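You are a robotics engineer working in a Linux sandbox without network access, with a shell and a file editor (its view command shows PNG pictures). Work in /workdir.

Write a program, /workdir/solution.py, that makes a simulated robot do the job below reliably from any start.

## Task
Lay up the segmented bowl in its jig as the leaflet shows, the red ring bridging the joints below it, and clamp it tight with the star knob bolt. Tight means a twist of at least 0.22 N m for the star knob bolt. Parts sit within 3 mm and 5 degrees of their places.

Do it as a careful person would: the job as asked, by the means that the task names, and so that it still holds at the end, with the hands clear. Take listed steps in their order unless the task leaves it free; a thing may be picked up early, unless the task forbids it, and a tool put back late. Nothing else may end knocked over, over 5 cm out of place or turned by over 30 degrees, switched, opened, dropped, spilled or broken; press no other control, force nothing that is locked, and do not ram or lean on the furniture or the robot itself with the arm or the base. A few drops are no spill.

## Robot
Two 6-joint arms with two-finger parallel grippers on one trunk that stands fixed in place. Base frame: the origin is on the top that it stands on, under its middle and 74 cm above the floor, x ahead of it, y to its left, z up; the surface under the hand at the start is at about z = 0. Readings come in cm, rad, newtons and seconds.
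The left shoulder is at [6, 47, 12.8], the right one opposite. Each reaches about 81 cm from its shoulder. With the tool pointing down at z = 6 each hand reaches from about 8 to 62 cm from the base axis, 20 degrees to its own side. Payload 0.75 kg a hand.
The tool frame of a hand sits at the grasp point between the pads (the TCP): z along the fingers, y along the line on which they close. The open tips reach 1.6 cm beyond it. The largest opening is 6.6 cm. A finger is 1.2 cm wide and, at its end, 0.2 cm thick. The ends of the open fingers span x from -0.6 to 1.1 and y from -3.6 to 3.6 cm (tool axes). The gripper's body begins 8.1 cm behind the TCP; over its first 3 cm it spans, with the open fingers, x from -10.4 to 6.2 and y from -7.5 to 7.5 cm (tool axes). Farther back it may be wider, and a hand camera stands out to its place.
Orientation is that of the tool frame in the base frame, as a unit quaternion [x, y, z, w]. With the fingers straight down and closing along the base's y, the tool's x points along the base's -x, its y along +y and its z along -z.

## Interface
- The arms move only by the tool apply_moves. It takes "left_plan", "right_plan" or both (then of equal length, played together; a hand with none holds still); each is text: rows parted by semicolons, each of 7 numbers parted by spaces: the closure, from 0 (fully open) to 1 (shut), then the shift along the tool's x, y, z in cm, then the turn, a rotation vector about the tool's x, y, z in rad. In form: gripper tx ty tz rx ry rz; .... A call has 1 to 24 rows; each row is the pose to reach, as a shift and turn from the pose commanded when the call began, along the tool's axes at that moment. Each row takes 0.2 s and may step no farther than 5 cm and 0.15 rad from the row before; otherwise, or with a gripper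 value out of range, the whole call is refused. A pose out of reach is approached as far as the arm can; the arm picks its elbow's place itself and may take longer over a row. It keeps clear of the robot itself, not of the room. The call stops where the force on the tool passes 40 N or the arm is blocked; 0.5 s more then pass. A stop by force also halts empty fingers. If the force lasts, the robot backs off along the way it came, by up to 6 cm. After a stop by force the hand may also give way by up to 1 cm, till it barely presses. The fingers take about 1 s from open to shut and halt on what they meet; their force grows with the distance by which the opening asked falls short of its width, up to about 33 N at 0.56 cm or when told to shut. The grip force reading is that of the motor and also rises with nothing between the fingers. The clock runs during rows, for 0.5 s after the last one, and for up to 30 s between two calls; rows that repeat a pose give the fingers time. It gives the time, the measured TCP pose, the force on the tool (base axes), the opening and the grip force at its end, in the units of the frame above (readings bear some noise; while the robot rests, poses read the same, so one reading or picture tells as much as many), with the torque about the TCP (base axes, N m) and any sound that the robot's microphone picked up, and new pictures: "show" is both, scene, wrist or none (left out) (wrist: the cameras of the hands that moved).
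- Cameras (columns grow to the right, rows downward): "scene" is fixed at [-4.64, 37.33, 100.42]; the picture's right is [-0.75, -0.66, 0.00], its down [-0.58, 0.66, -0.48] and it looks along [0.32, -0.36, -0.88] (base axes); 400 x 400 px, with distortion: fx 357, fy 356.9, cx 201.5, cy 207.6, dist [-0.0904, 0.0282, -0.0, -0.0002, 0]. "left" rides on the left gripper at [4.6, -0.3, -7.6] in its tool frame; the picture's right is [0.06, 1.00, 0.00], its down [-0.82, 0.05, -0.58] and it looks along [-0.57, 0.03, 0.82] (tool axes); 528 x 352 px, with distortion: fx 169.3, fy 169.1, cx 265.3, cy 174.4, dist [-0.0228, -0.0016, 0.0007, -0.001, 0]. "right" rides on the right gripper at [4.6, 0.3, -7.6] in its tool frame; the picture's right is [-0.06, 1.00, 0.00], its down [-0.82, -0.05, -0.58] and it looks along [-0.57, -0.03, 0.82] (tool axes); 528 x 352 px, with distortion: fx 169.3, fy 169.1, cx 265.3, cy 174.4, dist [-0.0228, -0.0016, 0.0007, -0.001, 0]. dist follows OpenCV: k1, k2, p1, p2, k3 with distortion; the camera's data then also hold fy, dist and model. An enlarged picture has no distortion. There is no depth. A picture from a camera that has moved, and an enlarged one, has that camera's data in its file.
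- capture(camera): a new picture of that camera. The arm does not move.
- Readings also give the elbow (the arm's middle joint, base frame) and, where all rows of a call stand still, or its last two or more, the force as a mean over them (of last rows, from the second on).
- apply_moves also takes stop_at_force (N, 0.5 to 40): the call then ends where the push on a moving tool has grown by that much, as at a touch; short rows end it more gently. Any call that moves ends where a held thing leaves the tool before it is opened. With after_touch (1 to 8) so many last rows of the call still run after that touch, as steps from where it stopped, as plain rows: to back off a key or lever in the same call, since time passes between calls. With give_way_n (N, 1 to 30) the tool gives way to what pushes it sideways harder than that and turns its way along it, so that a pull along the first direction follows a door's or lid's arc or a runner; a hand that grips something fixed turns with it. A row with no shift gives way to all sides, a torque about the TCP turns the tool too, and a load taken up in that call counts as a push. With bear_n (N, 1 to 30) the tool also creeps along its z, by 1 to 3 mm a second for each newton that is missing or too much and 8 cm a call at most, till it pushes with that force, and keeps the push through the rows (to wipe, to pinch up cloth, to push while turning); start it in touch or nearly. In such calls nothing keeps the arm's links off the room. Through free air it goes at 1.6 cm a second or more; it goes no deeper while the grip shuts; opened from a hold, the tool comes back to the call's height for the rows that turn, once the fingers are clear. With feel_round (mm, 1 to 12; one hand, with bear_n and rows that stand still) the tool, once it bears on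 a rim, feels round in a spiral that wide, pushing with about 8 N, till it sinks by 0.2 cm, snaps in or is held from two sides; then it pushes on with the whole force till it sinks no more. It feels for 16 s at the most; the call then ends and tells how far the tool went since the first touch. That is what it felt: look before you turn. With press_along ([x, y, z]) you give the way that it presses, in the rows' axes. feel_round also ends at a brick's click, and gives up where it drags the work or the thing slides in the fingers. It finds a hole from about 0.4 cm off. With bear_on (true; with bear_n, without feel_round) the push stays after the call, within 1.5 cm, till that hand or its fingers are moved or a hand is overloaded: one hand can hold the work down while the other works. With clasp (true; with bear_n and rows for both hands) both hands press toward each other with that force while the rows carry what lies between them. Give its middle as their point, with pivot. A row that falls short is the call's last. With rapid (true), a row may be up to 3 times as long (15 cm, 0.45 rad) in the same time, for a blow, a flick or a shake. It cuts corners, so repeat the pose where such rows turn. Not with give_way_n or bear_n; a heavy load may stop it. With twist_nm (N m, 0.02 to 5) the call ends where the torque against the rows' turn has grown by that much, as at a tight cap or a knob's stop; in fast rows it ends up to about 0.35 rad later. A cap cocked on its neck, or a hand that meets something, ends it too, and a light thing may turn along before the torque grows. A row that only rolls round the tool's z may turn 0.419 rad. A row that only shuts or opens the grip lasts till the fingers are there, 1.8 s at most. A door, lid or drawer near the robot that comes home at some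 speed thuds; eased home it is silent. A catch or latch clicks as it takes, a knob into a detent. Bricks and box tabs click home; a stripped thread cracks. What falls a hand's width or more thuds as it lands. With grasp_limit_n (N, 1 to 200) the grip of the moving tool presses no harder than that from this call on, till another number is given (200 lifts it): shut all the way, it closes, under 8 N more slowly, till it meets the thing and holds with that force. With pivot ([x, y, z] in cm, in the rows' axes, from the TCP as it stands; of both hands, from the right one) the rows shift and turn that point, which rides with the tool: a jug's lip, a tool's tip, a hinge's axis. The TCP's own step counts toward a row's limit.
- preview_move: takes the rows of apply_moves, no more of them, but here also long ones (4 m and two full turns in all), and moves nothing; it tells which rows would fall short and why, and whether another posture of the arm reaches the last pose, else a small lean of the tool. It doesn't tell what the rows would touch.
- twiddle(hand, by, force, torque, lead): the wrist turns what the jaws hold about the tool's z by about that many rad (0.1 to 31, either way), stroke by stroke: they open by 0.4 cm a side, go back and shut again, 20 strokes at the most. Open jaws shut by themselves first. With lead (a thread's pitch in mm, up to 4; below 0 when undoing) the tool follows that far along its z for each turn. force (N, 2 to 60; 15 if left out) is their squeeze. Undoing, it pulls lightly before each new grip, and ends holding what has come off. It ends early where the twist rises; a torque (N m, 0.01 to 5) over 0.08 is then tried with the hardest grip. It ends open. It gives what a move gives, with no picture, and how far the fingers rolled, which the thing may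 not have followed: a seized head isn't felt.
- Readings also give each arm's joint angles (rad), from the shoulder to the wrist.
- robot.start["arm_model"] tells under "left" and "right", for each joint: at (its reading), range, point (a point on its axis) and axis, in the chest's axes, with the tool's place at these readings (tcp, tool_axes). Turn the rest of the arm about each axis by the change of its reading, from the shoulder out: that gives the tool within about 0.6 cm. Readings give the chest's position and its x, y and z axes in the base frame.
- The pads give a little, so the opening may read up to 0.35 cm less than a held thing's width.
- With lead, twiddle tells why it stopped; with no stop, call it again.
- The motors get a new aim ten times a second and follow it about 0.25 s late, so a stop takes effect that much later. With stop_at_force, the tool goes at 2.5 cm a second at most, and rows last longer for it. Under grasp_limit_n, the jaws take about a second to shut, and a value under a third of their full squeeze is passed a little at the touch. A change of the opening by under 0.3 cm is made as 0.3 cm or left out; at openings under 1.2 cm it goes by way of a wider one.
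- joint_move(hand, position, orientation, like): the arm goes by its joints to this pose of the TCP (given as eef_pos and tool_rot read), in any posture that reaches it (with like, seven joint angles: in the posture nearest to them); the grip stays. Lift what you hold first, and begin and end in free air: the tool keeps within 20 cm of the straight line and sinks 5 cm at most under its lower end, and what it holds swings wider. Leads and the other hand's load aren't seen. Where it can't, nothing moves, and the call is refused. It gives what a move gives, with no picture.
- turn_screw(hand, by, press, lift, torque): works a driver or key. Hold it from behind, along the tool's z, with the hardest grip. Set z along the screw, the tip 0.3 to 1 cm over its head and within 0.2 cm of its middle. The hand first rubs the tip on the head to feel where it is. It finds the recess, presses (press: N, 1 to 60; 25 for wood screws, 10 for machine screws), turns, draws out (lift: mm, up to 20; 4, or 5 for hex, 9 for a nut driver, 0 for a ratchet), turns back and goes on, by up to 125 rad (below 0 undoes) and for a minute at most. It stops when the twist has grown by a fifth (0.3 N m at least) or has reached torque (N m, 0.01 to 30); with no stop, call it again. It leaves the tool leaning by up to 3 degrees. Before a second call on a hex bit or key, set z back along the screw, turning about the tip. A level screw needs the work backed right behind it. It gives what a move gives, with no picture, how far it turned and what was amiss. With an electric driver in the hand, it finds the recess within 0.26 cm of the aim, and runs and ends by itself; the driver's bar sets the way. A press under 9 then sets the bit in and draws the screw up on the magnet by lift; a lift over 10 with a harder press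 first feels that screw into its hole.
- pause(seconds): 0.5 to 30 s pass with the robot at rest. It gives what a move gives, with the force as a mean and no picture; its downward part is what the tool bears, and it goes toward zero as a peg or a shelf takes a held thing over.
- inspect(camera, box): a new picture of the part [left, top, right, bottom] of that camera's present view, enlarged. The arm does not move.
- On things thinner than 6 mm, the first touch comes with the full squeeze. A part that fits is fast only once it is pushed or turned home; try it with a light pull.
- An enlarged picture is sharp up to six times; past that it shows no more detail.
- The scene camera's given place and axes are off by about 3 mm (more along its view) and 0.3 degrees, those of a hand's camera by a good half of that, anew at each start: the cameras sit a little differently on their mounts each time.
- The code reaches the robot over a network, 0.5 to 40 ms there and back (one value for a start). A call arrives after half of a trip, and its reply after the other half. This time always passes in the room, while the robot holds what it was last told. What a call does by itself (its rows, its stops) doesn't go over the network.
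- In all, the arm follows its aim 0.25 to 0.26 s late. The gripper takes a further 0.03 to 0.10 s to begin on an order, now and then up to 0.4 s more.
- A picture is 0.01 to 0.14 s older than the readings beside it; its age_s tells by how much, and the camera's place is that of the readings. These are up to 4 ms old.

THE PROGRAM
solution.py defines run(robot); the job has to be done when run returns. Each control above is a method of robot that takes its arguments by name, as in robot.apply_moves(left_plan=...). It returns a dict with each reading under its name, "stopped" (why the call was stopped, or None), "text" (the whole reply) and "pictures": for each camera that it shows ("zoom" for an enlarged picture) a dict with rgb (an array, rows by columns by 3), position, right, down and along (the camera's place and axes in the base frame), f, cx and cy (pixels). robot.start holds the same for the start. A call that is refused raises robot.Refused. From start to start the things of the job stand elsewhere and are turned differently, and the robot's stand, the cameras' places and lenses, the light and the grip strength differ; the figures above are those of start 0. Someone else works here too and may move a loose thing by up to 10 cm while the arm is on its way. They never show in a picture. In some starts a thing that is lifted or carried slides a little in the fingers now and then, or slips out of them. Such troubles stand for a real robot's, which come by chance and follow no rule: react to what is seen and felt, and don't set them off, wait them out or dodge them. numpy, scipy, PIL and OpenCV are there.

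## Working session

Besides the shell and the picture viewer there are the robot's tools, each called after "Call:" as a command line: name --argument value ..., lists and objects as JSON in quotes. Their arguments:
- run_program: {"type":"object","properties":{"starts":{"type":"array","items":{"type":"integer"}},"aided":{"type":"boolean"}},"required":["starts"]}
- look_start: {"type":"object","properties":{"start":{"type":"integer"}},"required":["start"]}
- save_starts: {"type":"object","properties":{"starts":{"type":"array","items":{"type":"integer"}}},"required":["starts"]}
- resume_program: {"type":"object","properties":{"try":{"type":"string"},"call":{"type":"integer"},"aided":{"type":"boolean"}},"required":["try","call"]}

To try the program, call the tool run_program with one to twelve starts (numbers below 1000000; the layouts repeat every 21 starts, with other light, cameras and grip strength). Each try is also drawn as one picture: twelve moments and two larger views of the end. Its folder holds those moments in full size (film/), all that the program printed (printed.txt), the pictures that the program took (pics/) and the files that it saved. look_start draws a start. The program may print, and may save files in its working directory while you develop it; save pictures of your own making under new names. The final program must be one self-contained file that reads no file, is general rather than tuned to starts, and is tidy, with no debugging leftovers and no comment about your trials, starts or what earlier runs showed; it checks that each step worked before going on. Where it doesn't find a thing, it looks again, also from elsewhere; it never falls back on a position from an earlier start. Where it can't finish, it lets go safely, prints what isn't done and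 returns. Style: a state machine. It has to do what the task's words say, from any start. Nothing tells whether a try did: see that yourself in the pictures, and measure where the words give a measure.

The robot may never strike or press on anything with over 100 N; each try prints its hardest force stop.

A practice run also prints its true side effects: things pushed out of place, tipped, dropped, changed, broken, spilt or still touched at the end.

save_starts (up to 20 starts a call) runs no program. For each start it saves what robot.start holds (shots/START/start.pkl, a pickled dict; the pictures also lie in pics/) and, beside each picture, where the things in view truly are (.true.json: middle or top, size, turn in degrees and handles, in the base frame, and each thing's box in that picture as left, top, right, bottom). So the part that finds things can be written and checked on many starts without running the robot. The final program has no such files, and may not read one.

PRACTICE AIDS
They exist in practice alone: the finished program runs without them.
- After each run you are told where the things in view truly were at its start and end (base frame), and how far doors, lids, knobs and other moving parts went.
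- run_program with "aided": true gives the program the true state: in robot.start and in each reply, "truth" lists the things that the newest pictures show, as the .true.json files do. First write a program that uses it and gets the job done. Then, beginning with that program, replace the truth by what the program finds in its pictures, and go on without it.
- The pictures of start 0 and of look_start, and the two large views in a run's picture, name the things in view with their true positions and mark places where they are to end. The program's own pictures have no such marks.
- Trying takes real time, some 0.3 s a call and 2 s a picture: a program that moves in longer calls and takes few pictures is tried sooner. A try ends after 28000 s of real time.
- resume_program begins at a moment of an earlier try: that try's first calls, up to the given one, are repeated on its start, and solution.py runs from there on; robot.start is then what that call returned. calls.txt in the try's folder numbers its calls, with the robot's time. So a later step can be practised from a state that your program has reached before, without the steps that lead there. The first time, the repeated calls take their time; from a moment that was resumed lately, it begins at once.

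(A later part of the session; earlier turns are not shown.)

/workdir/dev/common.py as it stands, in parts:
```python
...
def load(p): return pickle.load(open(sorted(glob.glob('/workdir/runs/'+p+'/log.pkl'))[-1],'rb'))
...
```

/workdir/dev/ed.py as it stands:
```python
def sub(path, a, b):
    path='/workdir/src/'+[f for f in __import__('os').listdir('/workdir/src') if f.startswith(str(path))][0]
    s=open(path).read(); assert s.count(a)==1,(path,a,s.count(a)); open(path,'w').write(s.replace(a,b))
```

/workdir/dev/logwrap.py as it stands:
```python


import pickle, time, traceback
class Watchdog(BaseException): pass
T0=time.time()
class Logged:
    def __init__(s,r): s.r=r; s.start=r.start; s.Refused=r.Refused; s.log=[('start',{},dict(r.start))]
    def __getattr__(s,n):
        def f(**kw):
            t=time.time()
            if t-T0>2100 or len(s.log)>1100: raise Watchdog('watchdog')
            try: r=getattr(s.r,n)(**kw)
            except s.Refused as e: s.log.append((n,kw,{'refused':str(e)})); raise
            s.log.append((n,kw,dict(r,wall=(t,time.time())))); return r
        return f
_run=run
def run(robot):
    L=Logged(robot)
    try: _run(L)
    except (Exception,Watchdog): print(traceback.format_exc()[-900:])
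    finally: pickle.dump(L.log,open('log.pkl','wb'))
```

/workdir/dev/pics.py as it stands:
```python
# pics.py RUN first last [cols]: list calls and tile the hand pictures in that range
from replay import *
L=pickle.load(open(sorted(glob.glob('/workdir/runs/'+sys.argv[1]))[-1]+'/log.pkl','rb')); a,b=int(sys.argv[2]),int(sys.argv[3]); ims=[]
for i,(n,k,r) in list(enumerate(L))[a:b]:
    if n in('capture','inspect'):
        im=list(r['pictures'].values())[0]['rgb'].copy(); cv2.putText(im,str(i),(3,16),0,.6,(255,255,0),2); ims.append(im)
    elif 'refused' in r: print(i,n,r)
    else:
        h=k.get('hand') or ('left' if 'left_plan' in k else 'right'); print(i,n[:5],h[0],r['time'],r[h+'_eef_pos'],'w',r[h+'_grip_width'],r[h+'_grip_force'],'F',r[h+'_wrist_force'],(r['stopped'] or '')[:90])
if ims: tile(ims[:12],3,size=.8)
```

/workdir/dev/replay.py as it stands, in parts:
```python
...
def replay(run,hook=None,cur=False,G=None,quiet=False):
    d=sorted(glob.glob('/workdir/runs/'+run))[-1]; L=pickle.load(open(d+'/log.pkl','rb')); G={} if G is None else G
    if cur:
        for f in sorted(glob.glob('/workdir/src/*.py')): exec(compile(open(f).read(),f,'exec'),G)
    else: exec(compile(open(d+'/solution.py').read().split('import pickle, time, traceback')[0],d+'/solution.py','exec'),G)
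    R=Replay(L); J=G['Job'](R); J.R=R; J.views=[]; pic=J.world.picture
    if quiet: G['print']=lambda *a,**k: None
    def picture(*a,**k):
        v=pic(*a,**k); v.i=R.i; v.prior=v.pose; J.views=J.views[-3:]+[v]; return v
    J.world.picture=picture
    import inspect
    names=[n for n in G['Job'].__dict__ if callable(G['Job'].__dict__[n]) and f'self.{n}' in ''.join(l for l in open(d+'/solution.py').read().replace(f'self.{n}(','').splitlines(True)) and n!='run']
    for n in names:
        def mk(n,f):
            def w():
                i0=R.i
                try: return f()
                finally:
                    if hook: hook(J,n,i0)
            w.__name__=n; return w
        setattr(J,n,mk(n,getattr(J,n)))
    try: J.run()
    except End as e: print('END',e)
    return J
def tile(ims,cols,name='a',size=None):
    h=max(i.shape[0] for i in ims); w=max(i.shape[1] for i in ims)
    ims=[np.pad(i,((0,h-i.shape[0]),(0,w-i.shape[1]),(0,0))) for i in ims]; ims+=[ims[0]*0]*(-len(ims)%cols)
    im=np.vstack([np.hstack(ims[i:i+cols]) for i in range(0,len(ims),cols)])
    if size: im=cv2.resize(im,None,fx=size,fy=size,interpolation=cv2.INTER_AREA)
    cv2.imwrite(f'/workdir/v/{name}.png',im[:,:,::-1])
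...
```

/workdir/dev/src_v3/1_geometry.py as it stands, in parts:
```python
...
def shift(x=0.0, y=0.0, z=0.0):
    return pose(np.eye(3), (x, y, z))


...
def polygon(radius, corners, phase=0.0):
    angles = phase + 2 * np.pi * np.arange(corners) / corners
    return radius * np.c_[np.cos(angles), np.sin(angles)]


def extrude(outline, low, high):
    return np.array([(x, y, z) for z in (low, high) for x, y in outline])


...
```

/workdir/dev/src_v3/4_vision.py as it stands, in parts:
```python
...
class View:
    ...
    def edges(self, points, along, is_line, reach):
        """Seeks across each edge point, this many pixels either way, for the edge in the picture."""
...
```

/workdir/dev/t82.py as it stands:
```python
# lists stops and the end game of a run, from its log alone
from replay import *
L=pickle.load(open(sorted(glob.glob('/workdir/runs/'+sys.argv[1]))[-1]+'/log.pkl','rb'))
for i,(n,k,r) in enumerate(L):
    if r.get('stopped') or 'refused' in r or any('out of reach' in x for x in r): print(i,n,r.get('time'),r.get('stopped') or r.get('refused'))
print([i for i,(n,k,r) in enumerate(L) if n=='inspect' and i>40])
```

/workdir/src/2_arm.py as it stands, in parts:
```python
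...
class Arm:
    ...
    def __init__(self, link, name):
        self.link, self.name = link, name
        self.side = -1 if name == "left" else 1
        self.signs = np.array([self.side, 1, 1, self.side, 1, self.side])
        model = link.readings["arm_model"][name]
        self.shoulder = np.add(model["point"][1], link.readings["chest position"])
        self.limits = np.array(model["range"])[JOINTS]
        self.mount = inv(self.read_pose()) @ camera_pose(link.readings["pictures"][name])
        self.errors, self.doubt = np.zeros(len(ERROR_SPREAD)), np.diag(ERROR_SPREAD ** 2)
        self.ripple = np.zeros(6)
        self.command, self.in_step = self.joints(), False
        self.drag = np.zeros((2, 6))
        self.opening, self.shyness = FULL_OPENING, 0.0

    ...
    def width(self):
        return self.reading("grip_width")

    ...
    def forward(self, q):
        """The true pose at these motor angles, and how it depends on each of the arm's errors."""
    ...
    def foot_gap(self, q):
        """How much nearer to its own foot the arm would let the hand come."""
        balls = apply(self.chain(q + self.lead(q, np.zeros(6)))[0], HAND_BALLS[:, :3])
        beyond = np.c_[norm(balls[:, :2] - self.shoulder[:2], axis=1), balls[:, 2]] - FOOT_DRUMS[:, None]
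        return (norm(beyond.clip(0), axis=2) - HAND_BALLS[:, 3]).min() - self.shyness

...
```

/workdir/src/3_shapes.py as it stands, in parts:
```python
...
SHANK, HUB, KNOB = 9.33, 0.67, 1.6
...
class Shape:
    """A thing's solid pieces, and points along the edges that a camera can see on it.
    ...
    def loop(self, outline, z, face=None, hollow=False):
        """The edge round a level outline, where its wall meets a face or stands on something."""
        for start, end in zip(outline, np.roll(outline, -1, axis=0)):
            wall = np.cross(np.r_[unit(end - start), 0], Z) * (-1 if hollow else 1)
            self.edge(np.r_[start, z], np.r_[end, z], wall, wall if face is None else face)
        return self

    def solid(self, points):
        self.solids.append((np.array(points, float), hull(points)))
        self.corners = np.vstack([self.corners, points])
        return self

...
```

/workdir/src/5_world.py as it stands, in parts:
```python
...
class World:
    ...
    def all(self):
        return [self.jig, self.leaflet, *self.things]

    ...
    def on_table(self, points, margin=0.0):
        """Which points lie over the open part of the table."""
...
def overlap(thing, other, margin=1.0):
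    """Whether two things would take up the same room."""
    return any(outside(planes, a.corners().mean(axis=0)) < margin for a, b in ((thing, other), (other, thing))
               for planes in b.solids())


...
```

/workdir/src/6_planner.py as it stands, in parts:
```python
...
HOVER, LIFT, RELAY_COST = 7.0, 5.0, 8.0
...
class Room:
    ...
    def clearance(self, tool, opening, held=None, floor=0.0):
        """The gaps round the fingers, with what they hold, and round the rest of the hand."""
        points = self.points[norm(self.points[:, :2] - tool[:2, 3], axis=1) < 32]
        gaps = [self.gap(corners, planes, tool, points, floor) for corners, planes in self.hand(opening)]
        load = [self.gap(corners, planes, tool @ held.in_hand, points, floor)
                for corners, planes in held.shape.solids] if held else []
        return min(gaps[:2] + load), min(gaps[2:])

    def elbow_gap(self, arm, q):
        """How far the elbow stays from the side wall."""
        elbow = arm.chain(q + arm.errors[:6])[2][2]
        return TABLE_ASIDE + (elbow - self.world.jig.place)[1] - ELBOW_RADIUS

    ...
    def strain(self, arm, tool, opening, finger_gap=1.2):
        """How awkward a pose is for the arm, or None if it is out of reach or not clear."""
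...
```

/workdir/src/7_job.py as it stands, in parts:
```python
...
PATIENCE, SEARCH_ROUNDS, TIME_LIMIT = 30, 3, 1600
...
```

View /workdir/runs/039_start67/film.png

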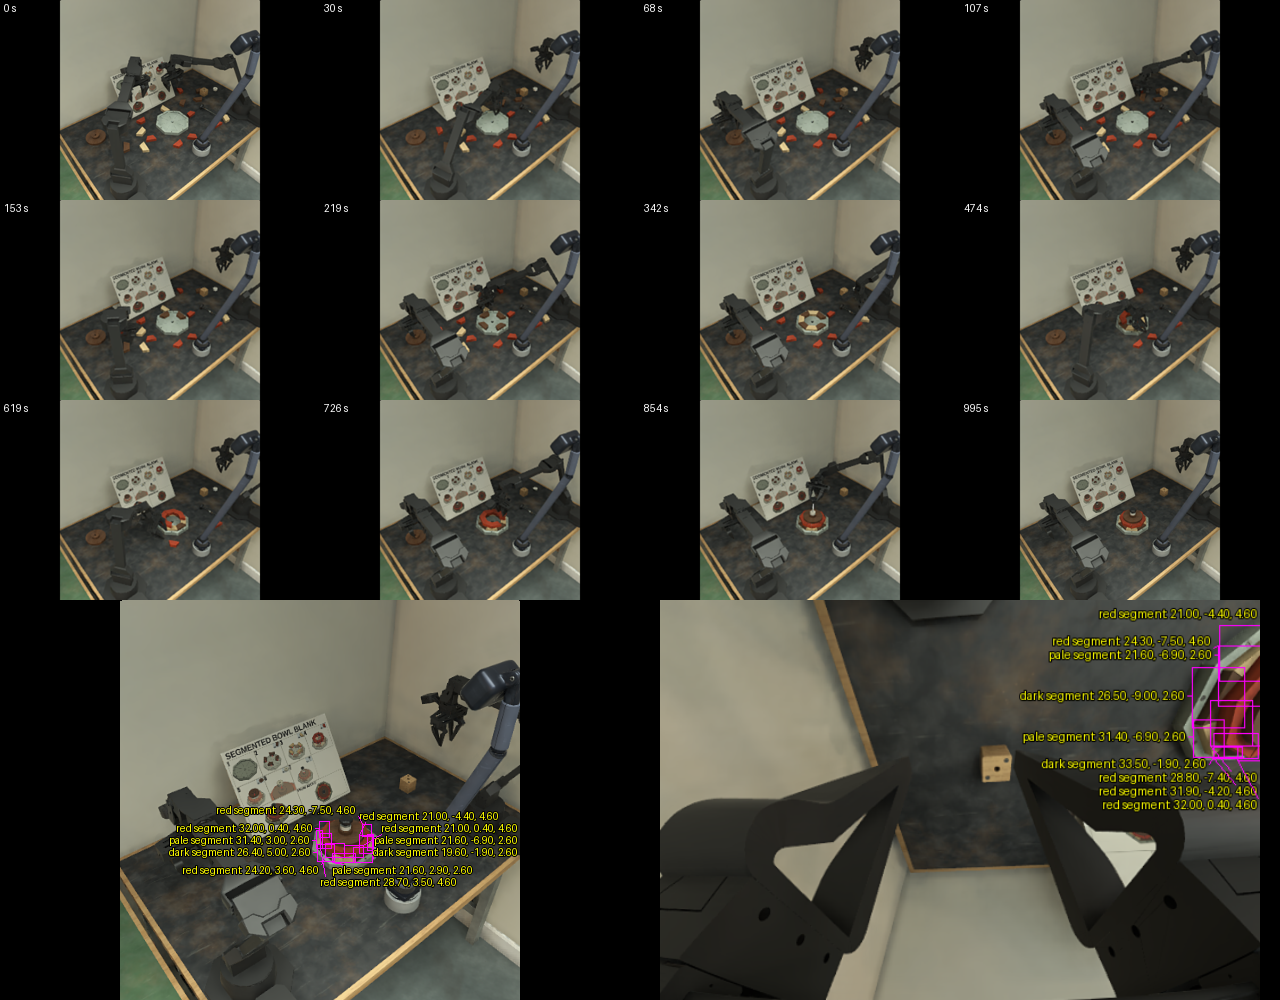

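```bash
cd /workdir; cd dev; export OMP_NUM_THREADS=1 OPENBLAS_NUM_THREADS=1; (nohup python r1.py '039*' 0 9 > r1_039.out 2>&1 &); python t82.py '039*'; cd ..; awk 'length>120 {print FILENAME": "FNR": "$0}' src/*.py; cat build.sh
```

```text
548 apply_moves 948.9 stopped in row 7 (right hand): the torque grew by the amount asked; the commanded pose is now the measured one
559 twiddle 978.0 the twist at the wrist rose to the torque asked for
[499, 512, 554]
src/3_shapes.py: 81:     shape = Shape().solid(extrude(polygon(1.9, 16), -0.5, 0.6)).loop(1.72 * star, KNOB / 2, Z).loop(2.01 * star, -0.5, -Z)
src/4_vision.py: 176:                 weights = edges.weights * np.minimum(edges.contrast / 20, 1) / (1 + misfit ** 2) ** 2 / (2 * tolerance) ** 2
src/5_world.py: 309:     room = (points[..., 2] > 0) & world.on_table(points) & (abs(points - corner - [18, 18, 8]) < [15, 15, 9]).all(axis=-1)
src/5_world.py: 335:     return next((stray for stray in strays if stray.merit > 0.72 and not any(overlap(stray, t, -0.3) for t in others)), None)
src/6_planner.py: 73:             return np.r_[self.clearance(arm.forward(q)[0], opening, held, floor=3.0), self.elbow_gap(arm, q), arm.foot_gap(q)]
src/6_planner.py: 198:             strains = (room.strain(arm, at, grasp.opening, 0.12) for at in (tool, tool @ shift(z=-HOVER), shift(z=lift) @ tool))
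#!/bin/bash
# build.sh files... -> solution.py
cd /workdir; cat "$@" > solution.py; python -c "import ast;ast.parse(open('solution.py').read())" && wc -l solution.py
```

```bash
cd /workdir/dev; python - <<'E'
from ed import sub
sub(3,'''    shape = Shape().solid(extrude(polygon(1.9, 16), -0.5, 0.6)).loop(1.72 * star, KNOB / 2, Z).loop(2.01 * star, -0.5, -Z)
''','''    shape = Shape().solid(extrude(polygon(1.9, 16), -0.5, 0.6))
    shape.loop(1.72 * star, KNOB / 2, Z).loop(2.01 * star, -0.5, -Z)
''')
sub(4,'''                weights = edges.weights * np.minimum(edges.contrast / 20, 1) / (1 + misfit ** 2) ** 2 / (2 * tolerance) ** 2
''','''                weights = edges.weights * np.minimum(edges.contrast / 20, 1) / (2 * tolerance * (1 + misfit ** 2)) ** 2
''')
sub(5,'''    room = (points[..., 2] > 0) & world.on_table(points) & (abs(points - corner - [18, 18, 8]) < [15, 15, 9]).all(axis=-1)
''','''    room = (abs(points - corner - [18, 18, 8]) < [15, 15, 9]).all(axis=-1)
    room &= (points[..., 2] > 0) & world.on_table(points)
''')
sub(5,'''    return next((stray for stray in strays if stray.merit > 0.72 and not any(overlap(stray, t, -0.3) for t in others)), None)''',
'''    clear = (stray for stray in strays if not any(overlap(stray, other, -0.3) for other in others))
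    return next((stray for stray in clear if stray.merit > 0.72), None)''')
sub(6,'''            opening = max(arm.opening, arm.width())
            return np.r_[self.clearance(arm.forward(q)[0], opening, held, floor=3.0), self.elbow_gap(arm, q), arm.foot_gap(q)]
''','''            hand = self.clearance(arm.forward(q)[0], max(arm.opening, arm.width()), held, floor=3.0)
            return np.r_[hand, self.elbow_gap(arm, q), arm.foot_gap(q)]
''')
sub(6,'''            strains = (room.strain(arm, at, grasp.opening, 0.12) for at in (tool, tool @ shift(z=-HOVER), shift(z=lift) @ tool))
''','''            stations = tool, tool @ shift(z=-HOVER), shift(z=lift) @ tool
            strains = (room.strain(arm, station, grasp.opening, 0.12) for station in stations)
''')
sub(7,"PATIENCE, SEARCH_ROUNDS, TIME_LIMIT = 30, 3, 1600","PATIENCE, SEARCH_ROUNDS, TIME_LIMIT = 30, 3, 2000")
E
sed -i 's/t-T0>2100/t-T0>2700/' logwrap.py; cd ..; awk 'length>120 {print FILENAME": "FNR}' src/*.py; ./build.sh src/*.py dev/logwrap.py
```

```text
2118 solution.py
```

Call:
run_program --starts '[91]'

```text
start 91: the program ran to its end; ended at 989 s after 605 calls; force stops 0; side effects: none; picture: runs/040_start91/film.png
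truly, at the start (base frame, cm): dark segment middle [3.3, 17.5, 1.0], turned -162.0 degrees; pale segment middle [7.0, -24.0, 1.0], turned -174.0 degrees; dark segment middle [11.0, 26.2, 1.0], turned 80.0 degrees; pale segment middle [26.3, 22.9, 1.0], turned 23.0 degrees; dark segment middle [31.2, -26.0, 1.0], turned -160.0 degrees; pale segment middle [21.4, 39.8, 1.0], turned 19.0 degrees; dark segment middle [41.7, -23.1, 1.0], turned 70.0 degrees; pale segment middle [31.9, -43.8, 1.0], turned -170.0 degrees; red segment middle [22.2, -30.0, 1.0], turned -14.0 degrees; red segment middle [37.0, 15.5, 1.0], turned -55.0 degrees; red segment middle [10.9, 7.0, 1.0], turned -13.0 degrees; red segment middle [40.1, -5.0, 1.0], turned -53.0 degrees; red segment middle [47.1, 35.5, 1.0], turned -78.0 degrees; red segment middle [19.5, -39.6, 1.0], turned -47.0 degrees; red segment middle [10.8, -11.3, 1.0], turned 77.0 degrees; red segment middle [36.9, 23.2, 1.0], turned -89.0 degrees
truly, at the end (base frame, cm): dark segment middle [19.6, 3.0, 2.6], turned 180.0 degrees; pale segment middle [21.6, -1.9, 2.6], turned -135.0 degrees; dark segment middle [26.5, 10.0, 2.6], turned 90.0 degrees; pale segment middle [31.4, 7.9, 2.6], turned 45.0 degrees; dark segment middle [33.5, 3.0, 2.6], turned 0.0 degrees; pale segment middle [21.5, 7.9, 2.6], turned 135.0 degrees; dark segment middle [26.6, -4.0, 2.6], turned -90.0 degrees; pale segment middle [31.4, -1.9, 2.6], turned -45.0 degrees; red segment middle [24.2, -2.5, 4.6], turned -113.0 degrees; red segment middle [32.1, 5.3, 4.6], turned 23.0 degrees; red segment middle [21.1, 5.2, 4.6], turned 158.0 degrees; red segment middle [32.1, 0.8, 4.6], turned -22.0 degrees; red segment middle [28.8, 8.5, 4.6], turned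 68.0 degrees; red segment middle [21.0, 0.7, 4.6], turned -157.0 degrees; red segment middle [28.8, -2.4, 4.6], turned -67.0 degrees; red segment middle [24.3, 8.5, 4.6], turned 113.0 degrees
grip: the right arm stopped (stopped in row 1 (right hand): the held thing left the tool; the commanded pose is now the measured one)
The bolt is tight.
```

View /workdir/runs/040_start91/film.png

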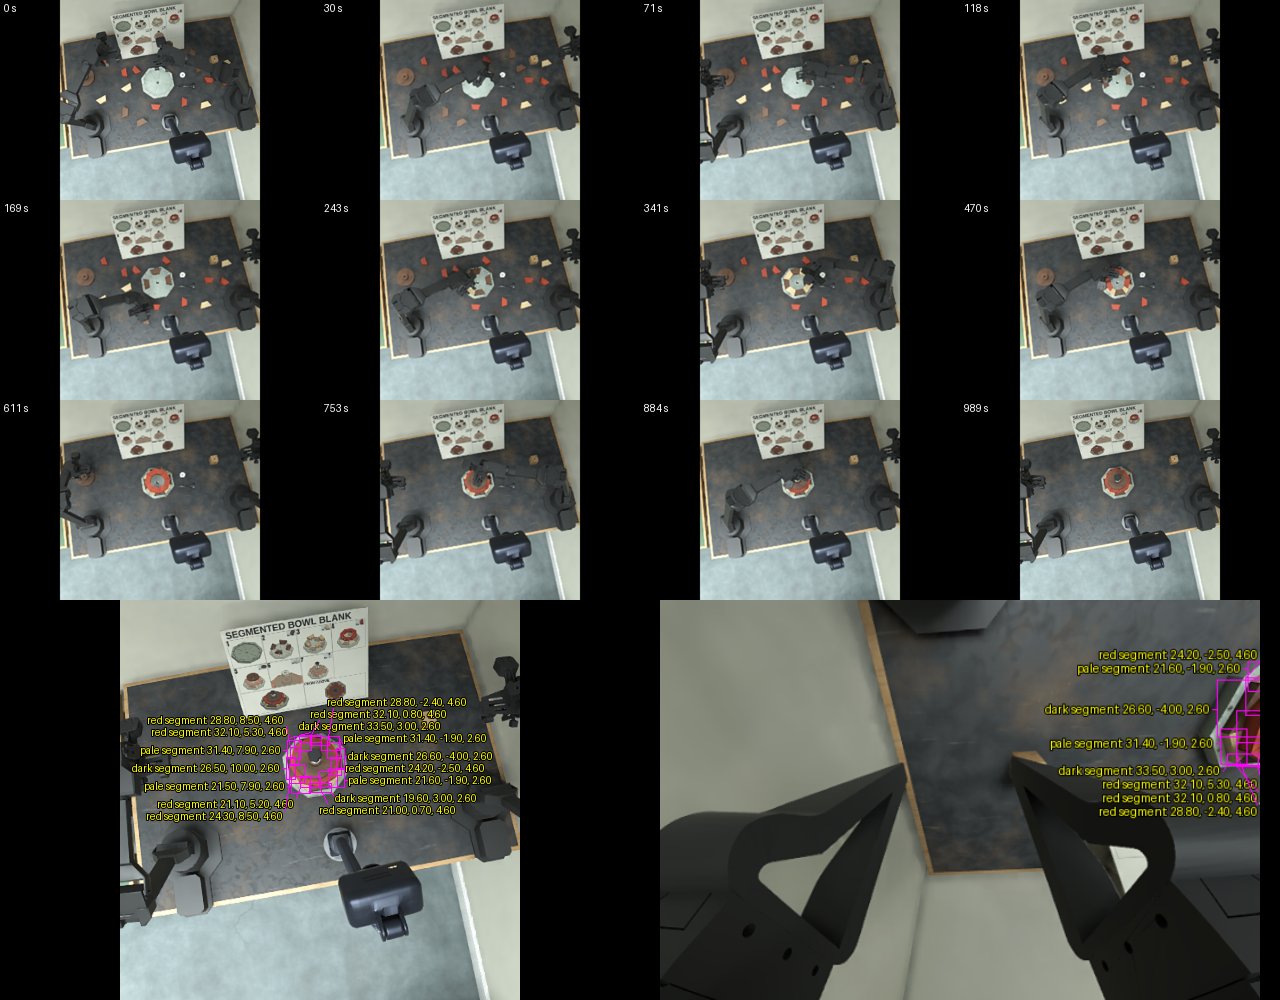

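```bash
cd /workdir; cd dev; export OMP_NUM_THREADS=1 OPENBLAS_NUM_THREADS=1; (nohup python r1.py '040*' 0 9 > r1_040.out 2>&1 &); python t82.py '040*'; grep -v "release\|carry\|seat  \| grip " r1_039.out | cut -c1-175
```

```text
184 apply_moves 290.8 stopped in row 1 (right hand): the held thing left the tool; the commanded pose is now the measured one
587 apply_moves 940.5 stopped in row 8 (left hand): the torque grew by the amount asked; the commanded pose is now the measured one
598 twiddle 972.8 the twist at the wrist rose to the torque asked for
[539, 552, 593]
survey {'dark': 2} [('bolt', [24.0, -27.0], 0.84)]
  58 approach dark  r sup 0.98 jig 0.00 cam [-0.23 -0.4   0.8   0.01 -0.03 -0.04] stand 0.99 seat [ 37.23 -20.87   1.  ] -147
  72 check    dark  r sup 0.91 jig 0.96 cam [ 0.1   0.07  0.07  0.03 -0.04  0.03] off [ 1.05  0.75 -0.07  0.2  -0.16 -0.25]
  74 approach dark  r sup 1.00 jig 1.00 cam [ 0.81  0.5   0.22 -0.06 -0.01 -0.02] stand 0.99 seat [ 32.73 -32.39   1.  ] -28
  87 check    dark  r sup 1.00 jig 0.97 cam [ 0.34 -0.61 -0.18  0.01  0.    0.03] off [ 0.9   0.37  0.09 -0.01 -0.02 -0.06]
  90 approach dark  l sup 1.00 jig 0.00 cam [ 0.18 -0.25  0.26  0.02 -0.02 -0.01] stand 0.99 seat [28.1 31.5  1. ] 57
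 103 check    dark  l sup 1.00 jig 0.95 cam [-0.1  -0.1   0.03 -0.01  0.03  0.  ] off [ 0.77  0.67 -0.04  0.05  0.01 -0.01]
 106 approach dark  r sup 0.98 jig 0.00 cam [-0.32  0.14 -0.66 -0.04 -0.03 -0.01] stand 0.93 slide [ 39.84 -41.26   1.  ] 167
 110 slide    dark  r 
 113 check    dark  r sup 0.63 jig 0.00 cam [-0.13 -0.01 -0.33  0.   -0.    0.01] off [-1.73  8.95 -0.    0.   -0.   -3.06]
 115 approach dark  r sup 1.00 jig 1.00 cam [0.06 0.03 0.57 0.07 0.04 0.02] stand 0.99 seat [ 40.8  -37.07   1.  ] 164
 129 check    dark  r sup 0.98 jig 0.88 cam [-0.18 -0.06  0.08 -0.05 -0.03  0.02] off [ 0.61  0.63 -0.14  0.13 -0.02 -0.25]
 131 approach pale  r sup 0.99 jig 0.99 cam [ 0.04 -0.45  0.15 -0.01  0.    0.  ] stand 0.82 seat [39.7 -6.6  1. ] -85
 145 check    pale  r sup 0.99 jig 0.90 cam [ 0.03 -0.21  0.03 -0.01 -0.05  0.01] off [ 0.76 -0.43  0.03  0.08  0.    0.12]
 148 approach pale  l sup 1.00 jig 0.88 cam [-0.13  0.28  0.19 -0.    0.03 -0.01] stand 1.00 seat [32.3  17.98  1.  ] 22
 162 check    pale  l sup 1.00 jig 0.96 cam [-0.08 -0.28 -0.07  0.04  0.01 -0.05] off [ 0.29 -0.4  -0.03 -0.01  0.02  0.07]
 165 approach pale  l sup 0.99 jig 1.00 cam [ 0.12  0.75 -0.25 -0.01  0.01  0.04] stand 0.98 seat [21.44 24.31  1.  ] -100
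 178 check    pale  l sup 0.99 jig 0.97 cam [ 0.01 -0.11  0.09  0.05  0.02 -0.06] off [ 0.58  0.52 -0.09  0.11  0.01 -0.07]
 181 approach pale  r sup 0.98 jig 0.77 cam [ 0.28 -0.15 -0.35 -0.05 -0.01 -0.04] stand 0.96 slide [  7.44 -31.8    1.  ] 61
 185 slide    pale  r 
 188 check    pale  r sup 0.32 jig 0.93 cam [ 0.07  0.16 -0.28 -0.09  0.04 -0.03] off [-14.6  -14.31  -0.     0.    -0.    26.85]
 190 approach pale  r sup 0.99 jig 0.00 cam [-0.04 -0.09  0.06  0.05 -0.06 -0.  ] stand 0.96 slide [  4.76 -29.96   1.  ] 89
 194 slide    pale  r 
 197 check    pale  r sup 0.97 jig 0.00 cam [ 0.01  0.1   0.04  0.01 -0.02  0.01] off [-0.46 -1.55  0.   -0.    0.   -1.11]
 200 approach pale  r sup 1.00 jig 0.82 cam [ 0.31 -0.11 -0.54 -0.04 -0.01 -0.05] stand 0.99 seat [  7.93 -29.9    1.  ] 134
 215 check    pale  r sup 1.00 jig 0.98 cam [-0.45  0.3   0.15 -0.11 -0.06 -0.02] off [-0.26  0.14 -0.04 -0.05 -0.    0.04]
 217 approach red   r sup 0.99 jig 0.96 cam [ 0.18 -0.27  0.2   0.03  0.03  0.02] stand 1.00 seat [ 25.13 -16.75   1.  ] -173
 230 check    red   r sup 1.00 jig 0.99 cam [-0.26  0.24  0.4  -0.05 -0.09  0.04] off [ 0.16  0.48 -0.09  0.08 -0.02  0.63]
 234 approach red   l sup 1.00 jig 1.00 cam [ 0.44 -0.03  0.27  0.03  0.05  0.  ] stand 1.00 seat [40.38 12.11  1.  ] 1
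 247 check    red   l sup 1.00 jig 0.97 cam [-0.03 -0.01 -0.09  0.01  0.01  0.03] off [-0.1   0.21  0.02  0.01 -0.04  0.36]
 249 approach red   l sup 1.00 jig 1.00 cam [-0.01 -0.12  0.05  0.05  0.01  0.04] stand 1.00 seat [24.64 16.83  1.  ] 154
 263 check    red   l sup 1.00 jig 0.99 cam [-0.15 -0.09 -0.1   0.02  0.01  0.1 ] off [ 0.81 -0.   -0.14 -0.08  0.02  0.17]
 265 approach red   l sup 1.00 jig 0.00 cam [ 0.01  0.02 -0.02 -0.03 -0.01 -0.  ] stand 1.00 seat [42.07 27.6   1.  ] 75
 280 check    red   l sup 1.00 jig 0.98 cam [ 0.22 -0.08  0.05  0.02 -0.01 -0.02] off [ 1.    0.36 -0.08  0.21 -0.02  0.61]
 282 approach red   l sup 1.00 jig 1.00 cam [ 0.29  0.19 -0.1   0.02  0.07 -0.05] stand 0.98 seat [ 9.89 -3.14  1.  ] 131
 296 check    red   l sup 1.00 jig 0.97 cam [-0.22 -0.29 -0.01  0.03 -0.05  0.01] off [ 1.25 -1.18 -0.07  0.28  0.01 -0.11]
 301 approach red   r sup 1.00 jig 0.00 cam [-0.03  0.01  0.02 -0.    0.01 -0.  ] stand 1.00 seat [ 48.96 -29.96   1.  ] 73
 318 check    red   r sup 1.00 jig 0.94 cam [ 0.26 -0.15 -0.06 -0.02  0.03  0.07] off [ 0.68 -1.86 -0.02  0.1   0.03  0.66]
 320 approach red   r sup 0.99 jig 0.95 cam [ 0.3  -0.28  0.15 -0.01  0.01  0.01] stand 0.66 seat [29.29 -7.52  4.55] -68
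 333 check    red   r sup 0.98 jig 0.96 cam [-0.07 -0.01 -0.09 -0.    0.    0.04] off [-0.1   0.25 -0.    0.11 -0.02 -0.03]
 335 approach red   r sup 0.81 jig 0.97 cam [ 0.14 -0.09  0.18  0.09 -0.02  0.  ] stand 0.42 seat [32.43 -4.63  4.57] -23
 349 check    red   r sup 1.00 jig 0.97 cam [-0.21 -0.06 -0.06  0.03 -0.07  0.03] off [ 0.08  0.56 -0.1  -0.18  0.02 -0.34]
 351 approach red   r sup 1.00 jig 0.95 cam [-0.23  0.09  0.01 -0.04 -0.03  0.03] stand 0.70 seat [24.33 -7.64  4.59] -112
 365 check    red   r sup 1.00 jig 0.98 cam [ 0.12 -0.14  0.25 -0.03 -0.    0.04] off [-0.06 -0.23 -0.18 -0.19  0.02 -0.05]
 368 approach red   l sup 1.00 jig 0.98 cam [ 0.07  0.36  0.26  0.01  0.05 -0.04] stand 1.00 slide [10.75  7.34  1.  ] 6
 372 slide    red   l 
 375 check    red   l sup 0.47 jig 0.99 cam [ 0.28  0.3   0.01  0.01  0.07 -0.01] off [  0.45 -13.51  -0.     0.    -0.    -0.37]
 378 approach red   l sup 1.00 jig 0.99 cam [ 0.23 -0.01  0.02 -0.07  0.09 -0.09] stand 1.00 seat [12.89  9.34  1.  ] -53
 388 check    red   l sup 1.00 jig 0.96 cam [ 0.05 -0.1  -0.19 -0.01 -0.02  0.04] off [ 0.93  1.04 -0.   -0.   -0.    0.02]
 391 approach red   l sup 0.99 jig 1.00 cam [-0.16 -0.12 -0.28  0.   -0.03  0.01] stand 1.00 seat [32.1 12.1  1. ] -0
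 406 check    red   l sup 1.00 jig 0.94 cam [ 0.15 -0.14 -0.05  0.02  0.07  0.  ] off [ 0.79 -0.79 -0.1  -0.15  0.    0.  ]
 409 approach red   r sup 0.99 jig 1.00 cam [-0.23 -0.23 -0.11 -0.03  0.01  0.02] stand 1.00 slide [  7.53 -23.15   1.  ] 174
 413 slide    red   r 
 416 check    red   r sup 0.68 jig 1.00 cam [ 0.18 -0.1  -0.11 -0.02  0.01 -0.03] off [-1.72 -8.33  0.   -0.    0.   -0.16]
 418 approach red   r sup 1.00 jig 1.00 cam [-0.18 -0.04  0.03  0.02  0.01 -0.02] stand 1.00 seat [  8.11 -22.6    1.  ] 121
 428 check    red   r sup 1.00 jig 0.98 cam [ 0.07  0.22  0.37  0.01 -0.03  0.  ] off [ 0.14 -0.13  0.    0.   -0.    0.17]
 430 approach red   r sup 0.99 jig 0.93 cam [ 0.13  0.07  0.21 -0.   -0.08 -0.06] stand 1.00 seat [ 38.03 -12.01   1.  ] 0
 444 check    red   r sup 0.99 jig 0.98 cam [-0.05 -0.15  0.33  0.02  0.02 -0.02] off [ 0.6   0.64 -0.14  0.28  0.01 -0.03]
 447 approach foot  l sup 1.00 jig 0.00 cam [ 0.05 -0.11  0.17  0.    0.01 -0.  ] stand 0.88 seat [46.59 41.6  -0.  ] 0
 461 check    foot  l sup 1.00 jig 0.99 cam [0.23 0.02 0.42 0.03 0.03 0.  ] off [ 1.05 -0.07 -0.22 -0.04 -0.12  0.26]
 464 approach spacerr sup 0.89 jig 0.00 cam [-0.03  0.06 -0.68 -0.04  0.01 -0.  ] stand 1.00 seat [ 33.67 -52.59  -0.  ] -1
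 477 check    spacerr sup 1.00 jig 1.00 cam [-0.05 -0.45  0.58  0.06 -0.01  0.03] off [ 0.81 -0.76  0.08 -0.    0.02 -0.19]
 480 approach bolt  r sup 0.50 jig 1.00 cam [ 0.13 -0.06 -0.04  0.02  0.05 -0.03] stand 0.28 seat [ 24.53 -26.76   1.85] -166
 490 approach bolt  r sup 0.60 jig 0.99 cam [ 0.21  0.06 -0.07  0.02  0.04  0.03] stand 0.91 seat [ 24.99 -27.41   1.85] -166
 499 aim_bolt bolt  r 
 506 insert_boltbolt  r 
The bolt is tight.
```

```bash
cd /workdir/dev; python pics.py '040*' 178 196 | cut -c1-150; cp ../v/a.png ../v/b.png; while pgrep -f "r1.py" >/dev/null; do sleep 3; done; grep -v "release" r1_040.out | awk '($1>=170 && $1<=215) || $1>=395' | cut -c1-175
```

```text
178 apply r 280.5 [30.58, -2.81, 11.11] w 4.77 0.0 F [-0.2, 0.7, -2.0] 
180 apply r 285.8 [10.91, -28.21, 7.87] w 6.58 0.2 F [0.7, 2.2, -0.8] 
182 apply r 287.7 [8.72, -25.65, 4.8] w 6.58 0.0 F [0.8, -0.4, 1.2] 
183 apply r 289.0 [7.42, -24.4, 3.12] w 6.58 0.0 F [0.3, -1.1, 1.5] 
184 apply r 290.8 [7.28, -24.51, 2.99] w 4.48 0.1 F [-1.2, -0.3, 1.0] stopped in row 1 (right hand): the held thing left the tool; the commanded pose 
185 apply r 291.7 [7.27, -24.51, 2.97] w 5.88 0.1 F [-0.7, -0.4, -0.1] 
186 apply r 293.2 [9.22, -26.25, 5.35] w 5.88 0.0 F [-0.6, -0.4, -2.1] 
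187 joint r 294.0 [9.19, -26.34, 5.35] w 5.88 0.0 F [-0.9, 0.7, -1.2] 
188 apply r 299.7 [9.15, -24.6, 13.54] w 6.58 0.1 F [-0.4, -1.2, -0.4] 
189 apply r 301.4 [9.54, -23.5, 14.38] w 6.58 0.0 F [-0.4, -2.2, -0.9] 
191 apply r 304.8 [10.21, -22.27, 14.16] w 6.58 0.1 F [-0.6, -1.3, -0.6] 
193 apply r 307.7 [15.53, -25.35, 11.5] w 6.58 0.1 F [0.6, 0.4, 1.2] 
195 apply r 316.7 [10.78, -27.38, 8.6] w 6.58 0.0 F [1.1, 1.4, 0.5] 
survey {} [('bolt', [21.0, -20.0], 0.78), ('foot', [40.0, 49.0], 0.82)]
 170 grip     pale  r w 3.28 [ 0.57  0.   -1.92 -0.09  0.05 -0.08]
 172 carry    pale  r sup 0.00 jig 0.94 cam [ 0.05 -0.17 -0.14  0.04  0.02 -0.05] inhand [ 0.18 -0.29 -1.32 -0.15 -0.6  -0.22]
 176 seat     pale  r calls 4 at [ 0.33  0.29  0.77 -0.   -0.04  0.24] F [0.9, 0.8, -1.3]
 179 check    pale  r sup 0.99 jig 0.96 cam [-0.1   0.12 -0.05 -0.06 -0.02 -0.02] off [ 0.24 -0.23 -0.06  0.01 -0.05  0.09]
 181 approach pale  r sup 0.97 jig 0.72 cam [-0.97 -1.26 -0.42 -0.16  0.19  0.03] stand 0.82 slide [  8.14 -23.77   1.  ] -174
 184 grip     pale  r w 4.48 
grip: the right arm stopped (stopped in row 1 (right hand): the held thing left the tool; the commanded pose is now the measured one)
 187 recover  pale  r 
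 196 approach pale  r sup 0.95 jig 0.67 cam [-0.21 -0.12  0.13  0.04 -0.04  0.09] stand 0.85 slide [  7.93 -24.15   1.  ] -154
 199 grip     pale  r w 3.35 
 200 slide    pale  r 
 203 check    pale  r sup 0.76 jig 0.00 cam [-0.01 -0.09  0.12  0.01 -0.03 -0.  ] off [-0.81 -7.42 -0.   -0.   -0.   -0.18]
 205 approach pale  r sup 1.00 jig 0.00 cam [-0.04 -0.05  0.28  0.02 -0.04 -0.01] stand 0.92 seat [  7.3  -23.91   1.  ] -109
 209 grip     pale  r w 3.28 [ 0.02  0.   -0.77  0.11  0.11  0.07]
 211 carry    pale  r sup 0.00 jig 0.94 cam [ 0.05  0.33 -0.33  0.    0.2   0.14] inhand [ 0.05 -0.29 -1.14 -0.09  0.34  0.03]
 215 seat     pale  r calls 4 at [ 1.37 -0.3  -0.21 -0.02  0.11  0.07] F [3.2, 4.5, -1.5]
 397 grip     spacerr w 3.28 [ 0.45  0.   -0.38 -0.03  0.18 -0.11]
 399 carry    spacerr sup 0.00 jig 1.00 cam [-0.03 -0.61  0.11  0.02  0.08 -0.  ] inhand [-2.36 -0.3   3.    0.01 -1.53 -0.12]
 404 seat     spacerr calls 5 at [-0.73  0.24 -0.95 -0.15  0.33 -0.04] F [-0.9, 0.2, 0.5]
 407 check    spacerr sup 0.91 jig 1.00 cam [-0.14 -0.29  0.03  0.04  0.04 -0.  ] off [-3.2   0.32 -0.07 -0.01 -0.06 -0.2 ]
 409 approach spacerr sup 0.90 jig 1.00 cam [ 0.09 -0.23 -0.03  0.08  0.04 -0.01] stand 0.96 seat [27.7   2.96  8.39] 60
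 413 grip     spacerr w 3.28 [-1.28  0.   -2.57  0.08 -0.25  0.11]
 415 carry    spacerr sup 0.00 jig 1.00 cam [ 0.1  -0.22  0.08  0.05  0.02 -0.04] inhand [-3.36 -0.34  1.2   0.09 -1.94  0.11]
 419 seat     spacerr calls 4 at [-0.15  0.1   0.05  0.13  0.13 -0.11] F [-0.4, -0.2, 1.5]
 422 check    spacerr sup 0.94 jig 1.00 cam [-0.13 -0.58  0.08  0.01  0.03  0.02] off [-2.89  0.02 -0.08 -0.02 -0.02 -0.26]
 424 approach spacerr sup 0.90 jig 1.00 cam [-0.02 -0.4   0.07  0.04  0.02 -0.  ] stand 0.95 seat [27.74  2.96  8.39] 60
 428 grip     spacerr w 3.28 [-1.48  0.   -1.36 -0.01 -0.11  0.05]
 430 carry    spacerr sup 0.00 jig 1.00 cam [ 0.2  -0.27  0.26  0.05  0.04 -0.01] inhand [-3.69 -0.29  2.3  -0.07 -1.86  0.07]
 434 seat     spacerr calls 4 at [-0.57 -0.07 -2.61 -0.09  0.01  0.19] F [-1.9, -1.4, 1.3]
 437 check    spacerr sup 0.90 jig 0.99 cam [-0.02 -0.36  0.19  0.07  0.01  0.01] off [-3.22 -0.17 -0.05  0.01 -0.05  0.25]
 439 approach spacerr sup 0.88 jig 1.00 cam [ 0.05 -0.49  0.05  0.04  0.04 -0.01] stand 0.96 seat [27.74  2.94  8.39] 60
 443 grip     spacerr w 3.28 [ 0.37  0.   -0.42  0.12  0.14 -0.06]
 445 carry    spacerr sup 0.00 jig 0.98 cam [ 0.09 -0.25  0.12  0.03  0.02 -0.04] inhand [-2.09 -0.38  3.55  0.11 -1.44 -0.05]
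 449 seat     spacerr calls 4 at [-0.65 -0.43 -1.66  0.01 -0.02 -0.15] F [0.2, 0.9, 1.3]
 452 check    spacerr sup 0.92 jig 1.00 cam [-0.08 -0.23  0.12  0.06  0.02  0.  ] off [-3.33  0.09 -0.05  0.   -0.04 -0.05]
 454 approach spacerr sup 0.92 jig 1.00 cam [ 0.01 -0.52  0.08  0.04  0.01  0.01] stand 0.97 seat [27.73  2.93  8.39] 60
 458 grip     spacerr w 3.28 [-1.31  0.   -2.08 -0.05 -0.12 -0.11]
 460 carry    spacerr sup 0.00 jig 1.00 cam [ 0.25 -0.22  0.12  0.03  0.    0.01] inhand [-3.61 -0.36  1.64 -0.02 -1.8  -0.11]
 464 seat     spacerr calls 4 at [-0.7  -0.19 -2.75  0.03  0.16 -0.24] F [0.8, -0.1, 1.4]
 467 check    spacerr sup 0.91 jig 1.00 cam [ 0.09 -0.07  0.03  0.06  0.    0.03] off [-3.28  0.2  -0.04 -0.   -0.07 -0.18]
 469 approach spacerr sup 0.92 jig 1.00 cam [-0.08 -0.37 -0.09  0.04  0.02  0.  ] stand 0.96 seat [27.71  2.94  8.4 ] 60
 473 grip     spacerr w 3.28 [-0.52  0.   -1.36 -0.04  0.01 -0.06]
 475 carry    spacerr sup 0.00 jig 0.98 cam [ 0.22 -0.07 -0.    0.03 -0.01 -0.01] inhand [-2.73 -0.29  2.48  0.07 -1.53 -0.08]
 479 seat     spacerr calls 4 at [-0.13 -0.26 -0.79 -0.03 -0.15 -0.02] F [-0.1, 0.5, 1.5]
 482 check    spacerr sup 0.92 jig 1.00 cam [ 0.01 -0.11 -0.02  0.06  0.01  0.01] off [-3.2   0.16 -0.04  0.02 -0.06  0.15]
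 484 approach spacerr sup 0.92 jig 1.00 cam [-0.02 -0.29 -0.06  0.06  0.04 -0.01] stand 0.96 seat [27.72  2.95  8.4 ] 60
 488 grip     spacerr w 3.28 [-0.5   0.   -1.76  0.09 -0.21 -0.01]
 490 carry    spacerr sup 0.00 jig 1.00 cam [-0.1  -0.19  0.11  0.03  0.04 -0.01] inhand [-2.31 -0.35  2.19  0.06 -1.8  -0.  ]
 494 seat     spacerr calls 4 at [ 0.17  0.57 -1.05  0.02 -0.19 -0.04] F [-0.3, -0.4, 0.8]
 497 check    spacerr sup 0.94 jig 1.00 cam [-0.01 -0.17  0.03  0.07  0.01 -0.02] off [-2.77  0.62 -0.05 -0.   -0.08  0.12]
 499 approach spacerr sup 0.88 jig 1.00 cam [-0.31 -0.26 -0.13  0.04  0.02 -0.  ] stand 0.95 seat [27.7   3.01  8.39] 60
 503 grip     spacerr w 3.28 [-0.47  0.   -2.07 -0.03 -0.05 -0.02]
 505 carry    spacerr sup 0.00 jig 1.00 cam [-0.04 -0.22  0.    0.02  0.03 -0.  ] inhand [-2.7  -0.3   1.61 -0.05 -1.73 -0.01]
 509 seat     spacerr calls 4 at [-0.51 -0.54 -2.63  0.01  0.12 -0.1 ] F [0.6, 1.8, 0.5]
 512 check    spacerr sup 0.94 jig 0.98 cam [-0.04 -0.3   0.14  0.05  0.01  0.01] off [-2.75 -0.71 -0.08  0.03 -0.03 -0.22]
 514 approach spacerr sup 0.92 jig 0.99 cam [ 0.13 -0.26 -0.15  0.04 -0.03  0.  ] stand 0.94 seat [27.82  2.95  8.39] 60
 518 grip     spacerr w 3.28 [ 0.75  0.   -0.43  0.04  0.14 -0.02]
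 520 carry    spacerr sup 0.00 jig 1.00 cam [ 0.14 -0.03 -0.02  0.03  0.    0.02] inhand [-1.53 -0.32  3.46  0.01 -1.59 -0.01]
 524 seat     spacerr calls 4 at [ 0.06 -0.41 -2.74 -0.04  0.36  0.  ] F [0.0, 0.1, 2.5]
 527 check    spacerr sup 0.92 jig 1.00 cam [-0.09 -0.23  0.02  0.04 -0.   -0.01] off [-2.59 -0.39 -0.05 -0.01 -0.05  0.11]
 529 approach bolt  r sup 0.68 jig 1.00 cam [-0.1   0.85 -0.32 -0.08  0.04  0.03] stand 0.95 seat [ 21.36 -18.93   1.85] 80
 534 grip     bolt  r w 3.96 [ 1.41  0.    0.89 -0.14  0.15 -0.18]
 534 carry    bolt  r inhand [ 1.41  0.    0.89 -0.14  0.15 -0.18]
 539 aim_bolt bolt  r 
 546 insert_boltbolt  r 
The bolt is tight.
```

```bash
cd /workdir/dev; cat > t83.py <<'E'
from replay import *
ims=[]
for run,idx in (('040*',(399,415,407)),('037*',(385,403)),('039*',(470,)),('034*',(396,))):
    L=pickle.load(open(sorted(glob.glob('/workdir/runs/'+run))[-1]+'/log.pkl','rb'))
    for i in idx:
        while L[i][0]!='capture': i+=1
        im=list(L[i][2]['pictures'].values())[0]['rgb'][80:200,200:330]; im=cv2.resize(im,None,fx=3,fy=3,interpolation=cv2.INTER_CUBIC); cv2.putText(im,run+str(i),(3,16),0,.6,(255,255,0),2); ims.append(im)
tile(ims,4,size=.8)
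E
python t83.py; grep "spacer" r1_039.out | cut -c1-170
```

```text
 464 approach spacerr sup 0.89 jig 0.00 cam [-0.03  0.06 -0.68 -0.04  0.01 -0.  ] stand 1.00 seat [ 33.67 -52.59  -0.  ] -1
 468 grip     spacerr w 3.25 [-1.88  0.   -1.74  0.05 -0.21 -0.06]
 470 carry    spacerr sup 0.00 jig 1.00 cam [ 0.15 -0.17  0.58  0.04 -0.02  0.01] inhand [-2.71 -0.23  6.9   0.08 -0.41 -0.09]
 474 seat     spacerr calls 4 at [ 0.36 -0.56 -0.6   0.08  0.41 -0.15] F [2.3, 0.4, 9.2]
 476 release  spacerr 
 477 check    spacerr sup 1.00 jig 1.00 cam [-0.05 -0.45  0.58  0.06 -0.01  0.03] off [ 0.81 -0.76  0.08 -0.    0.02 -0.19]
```

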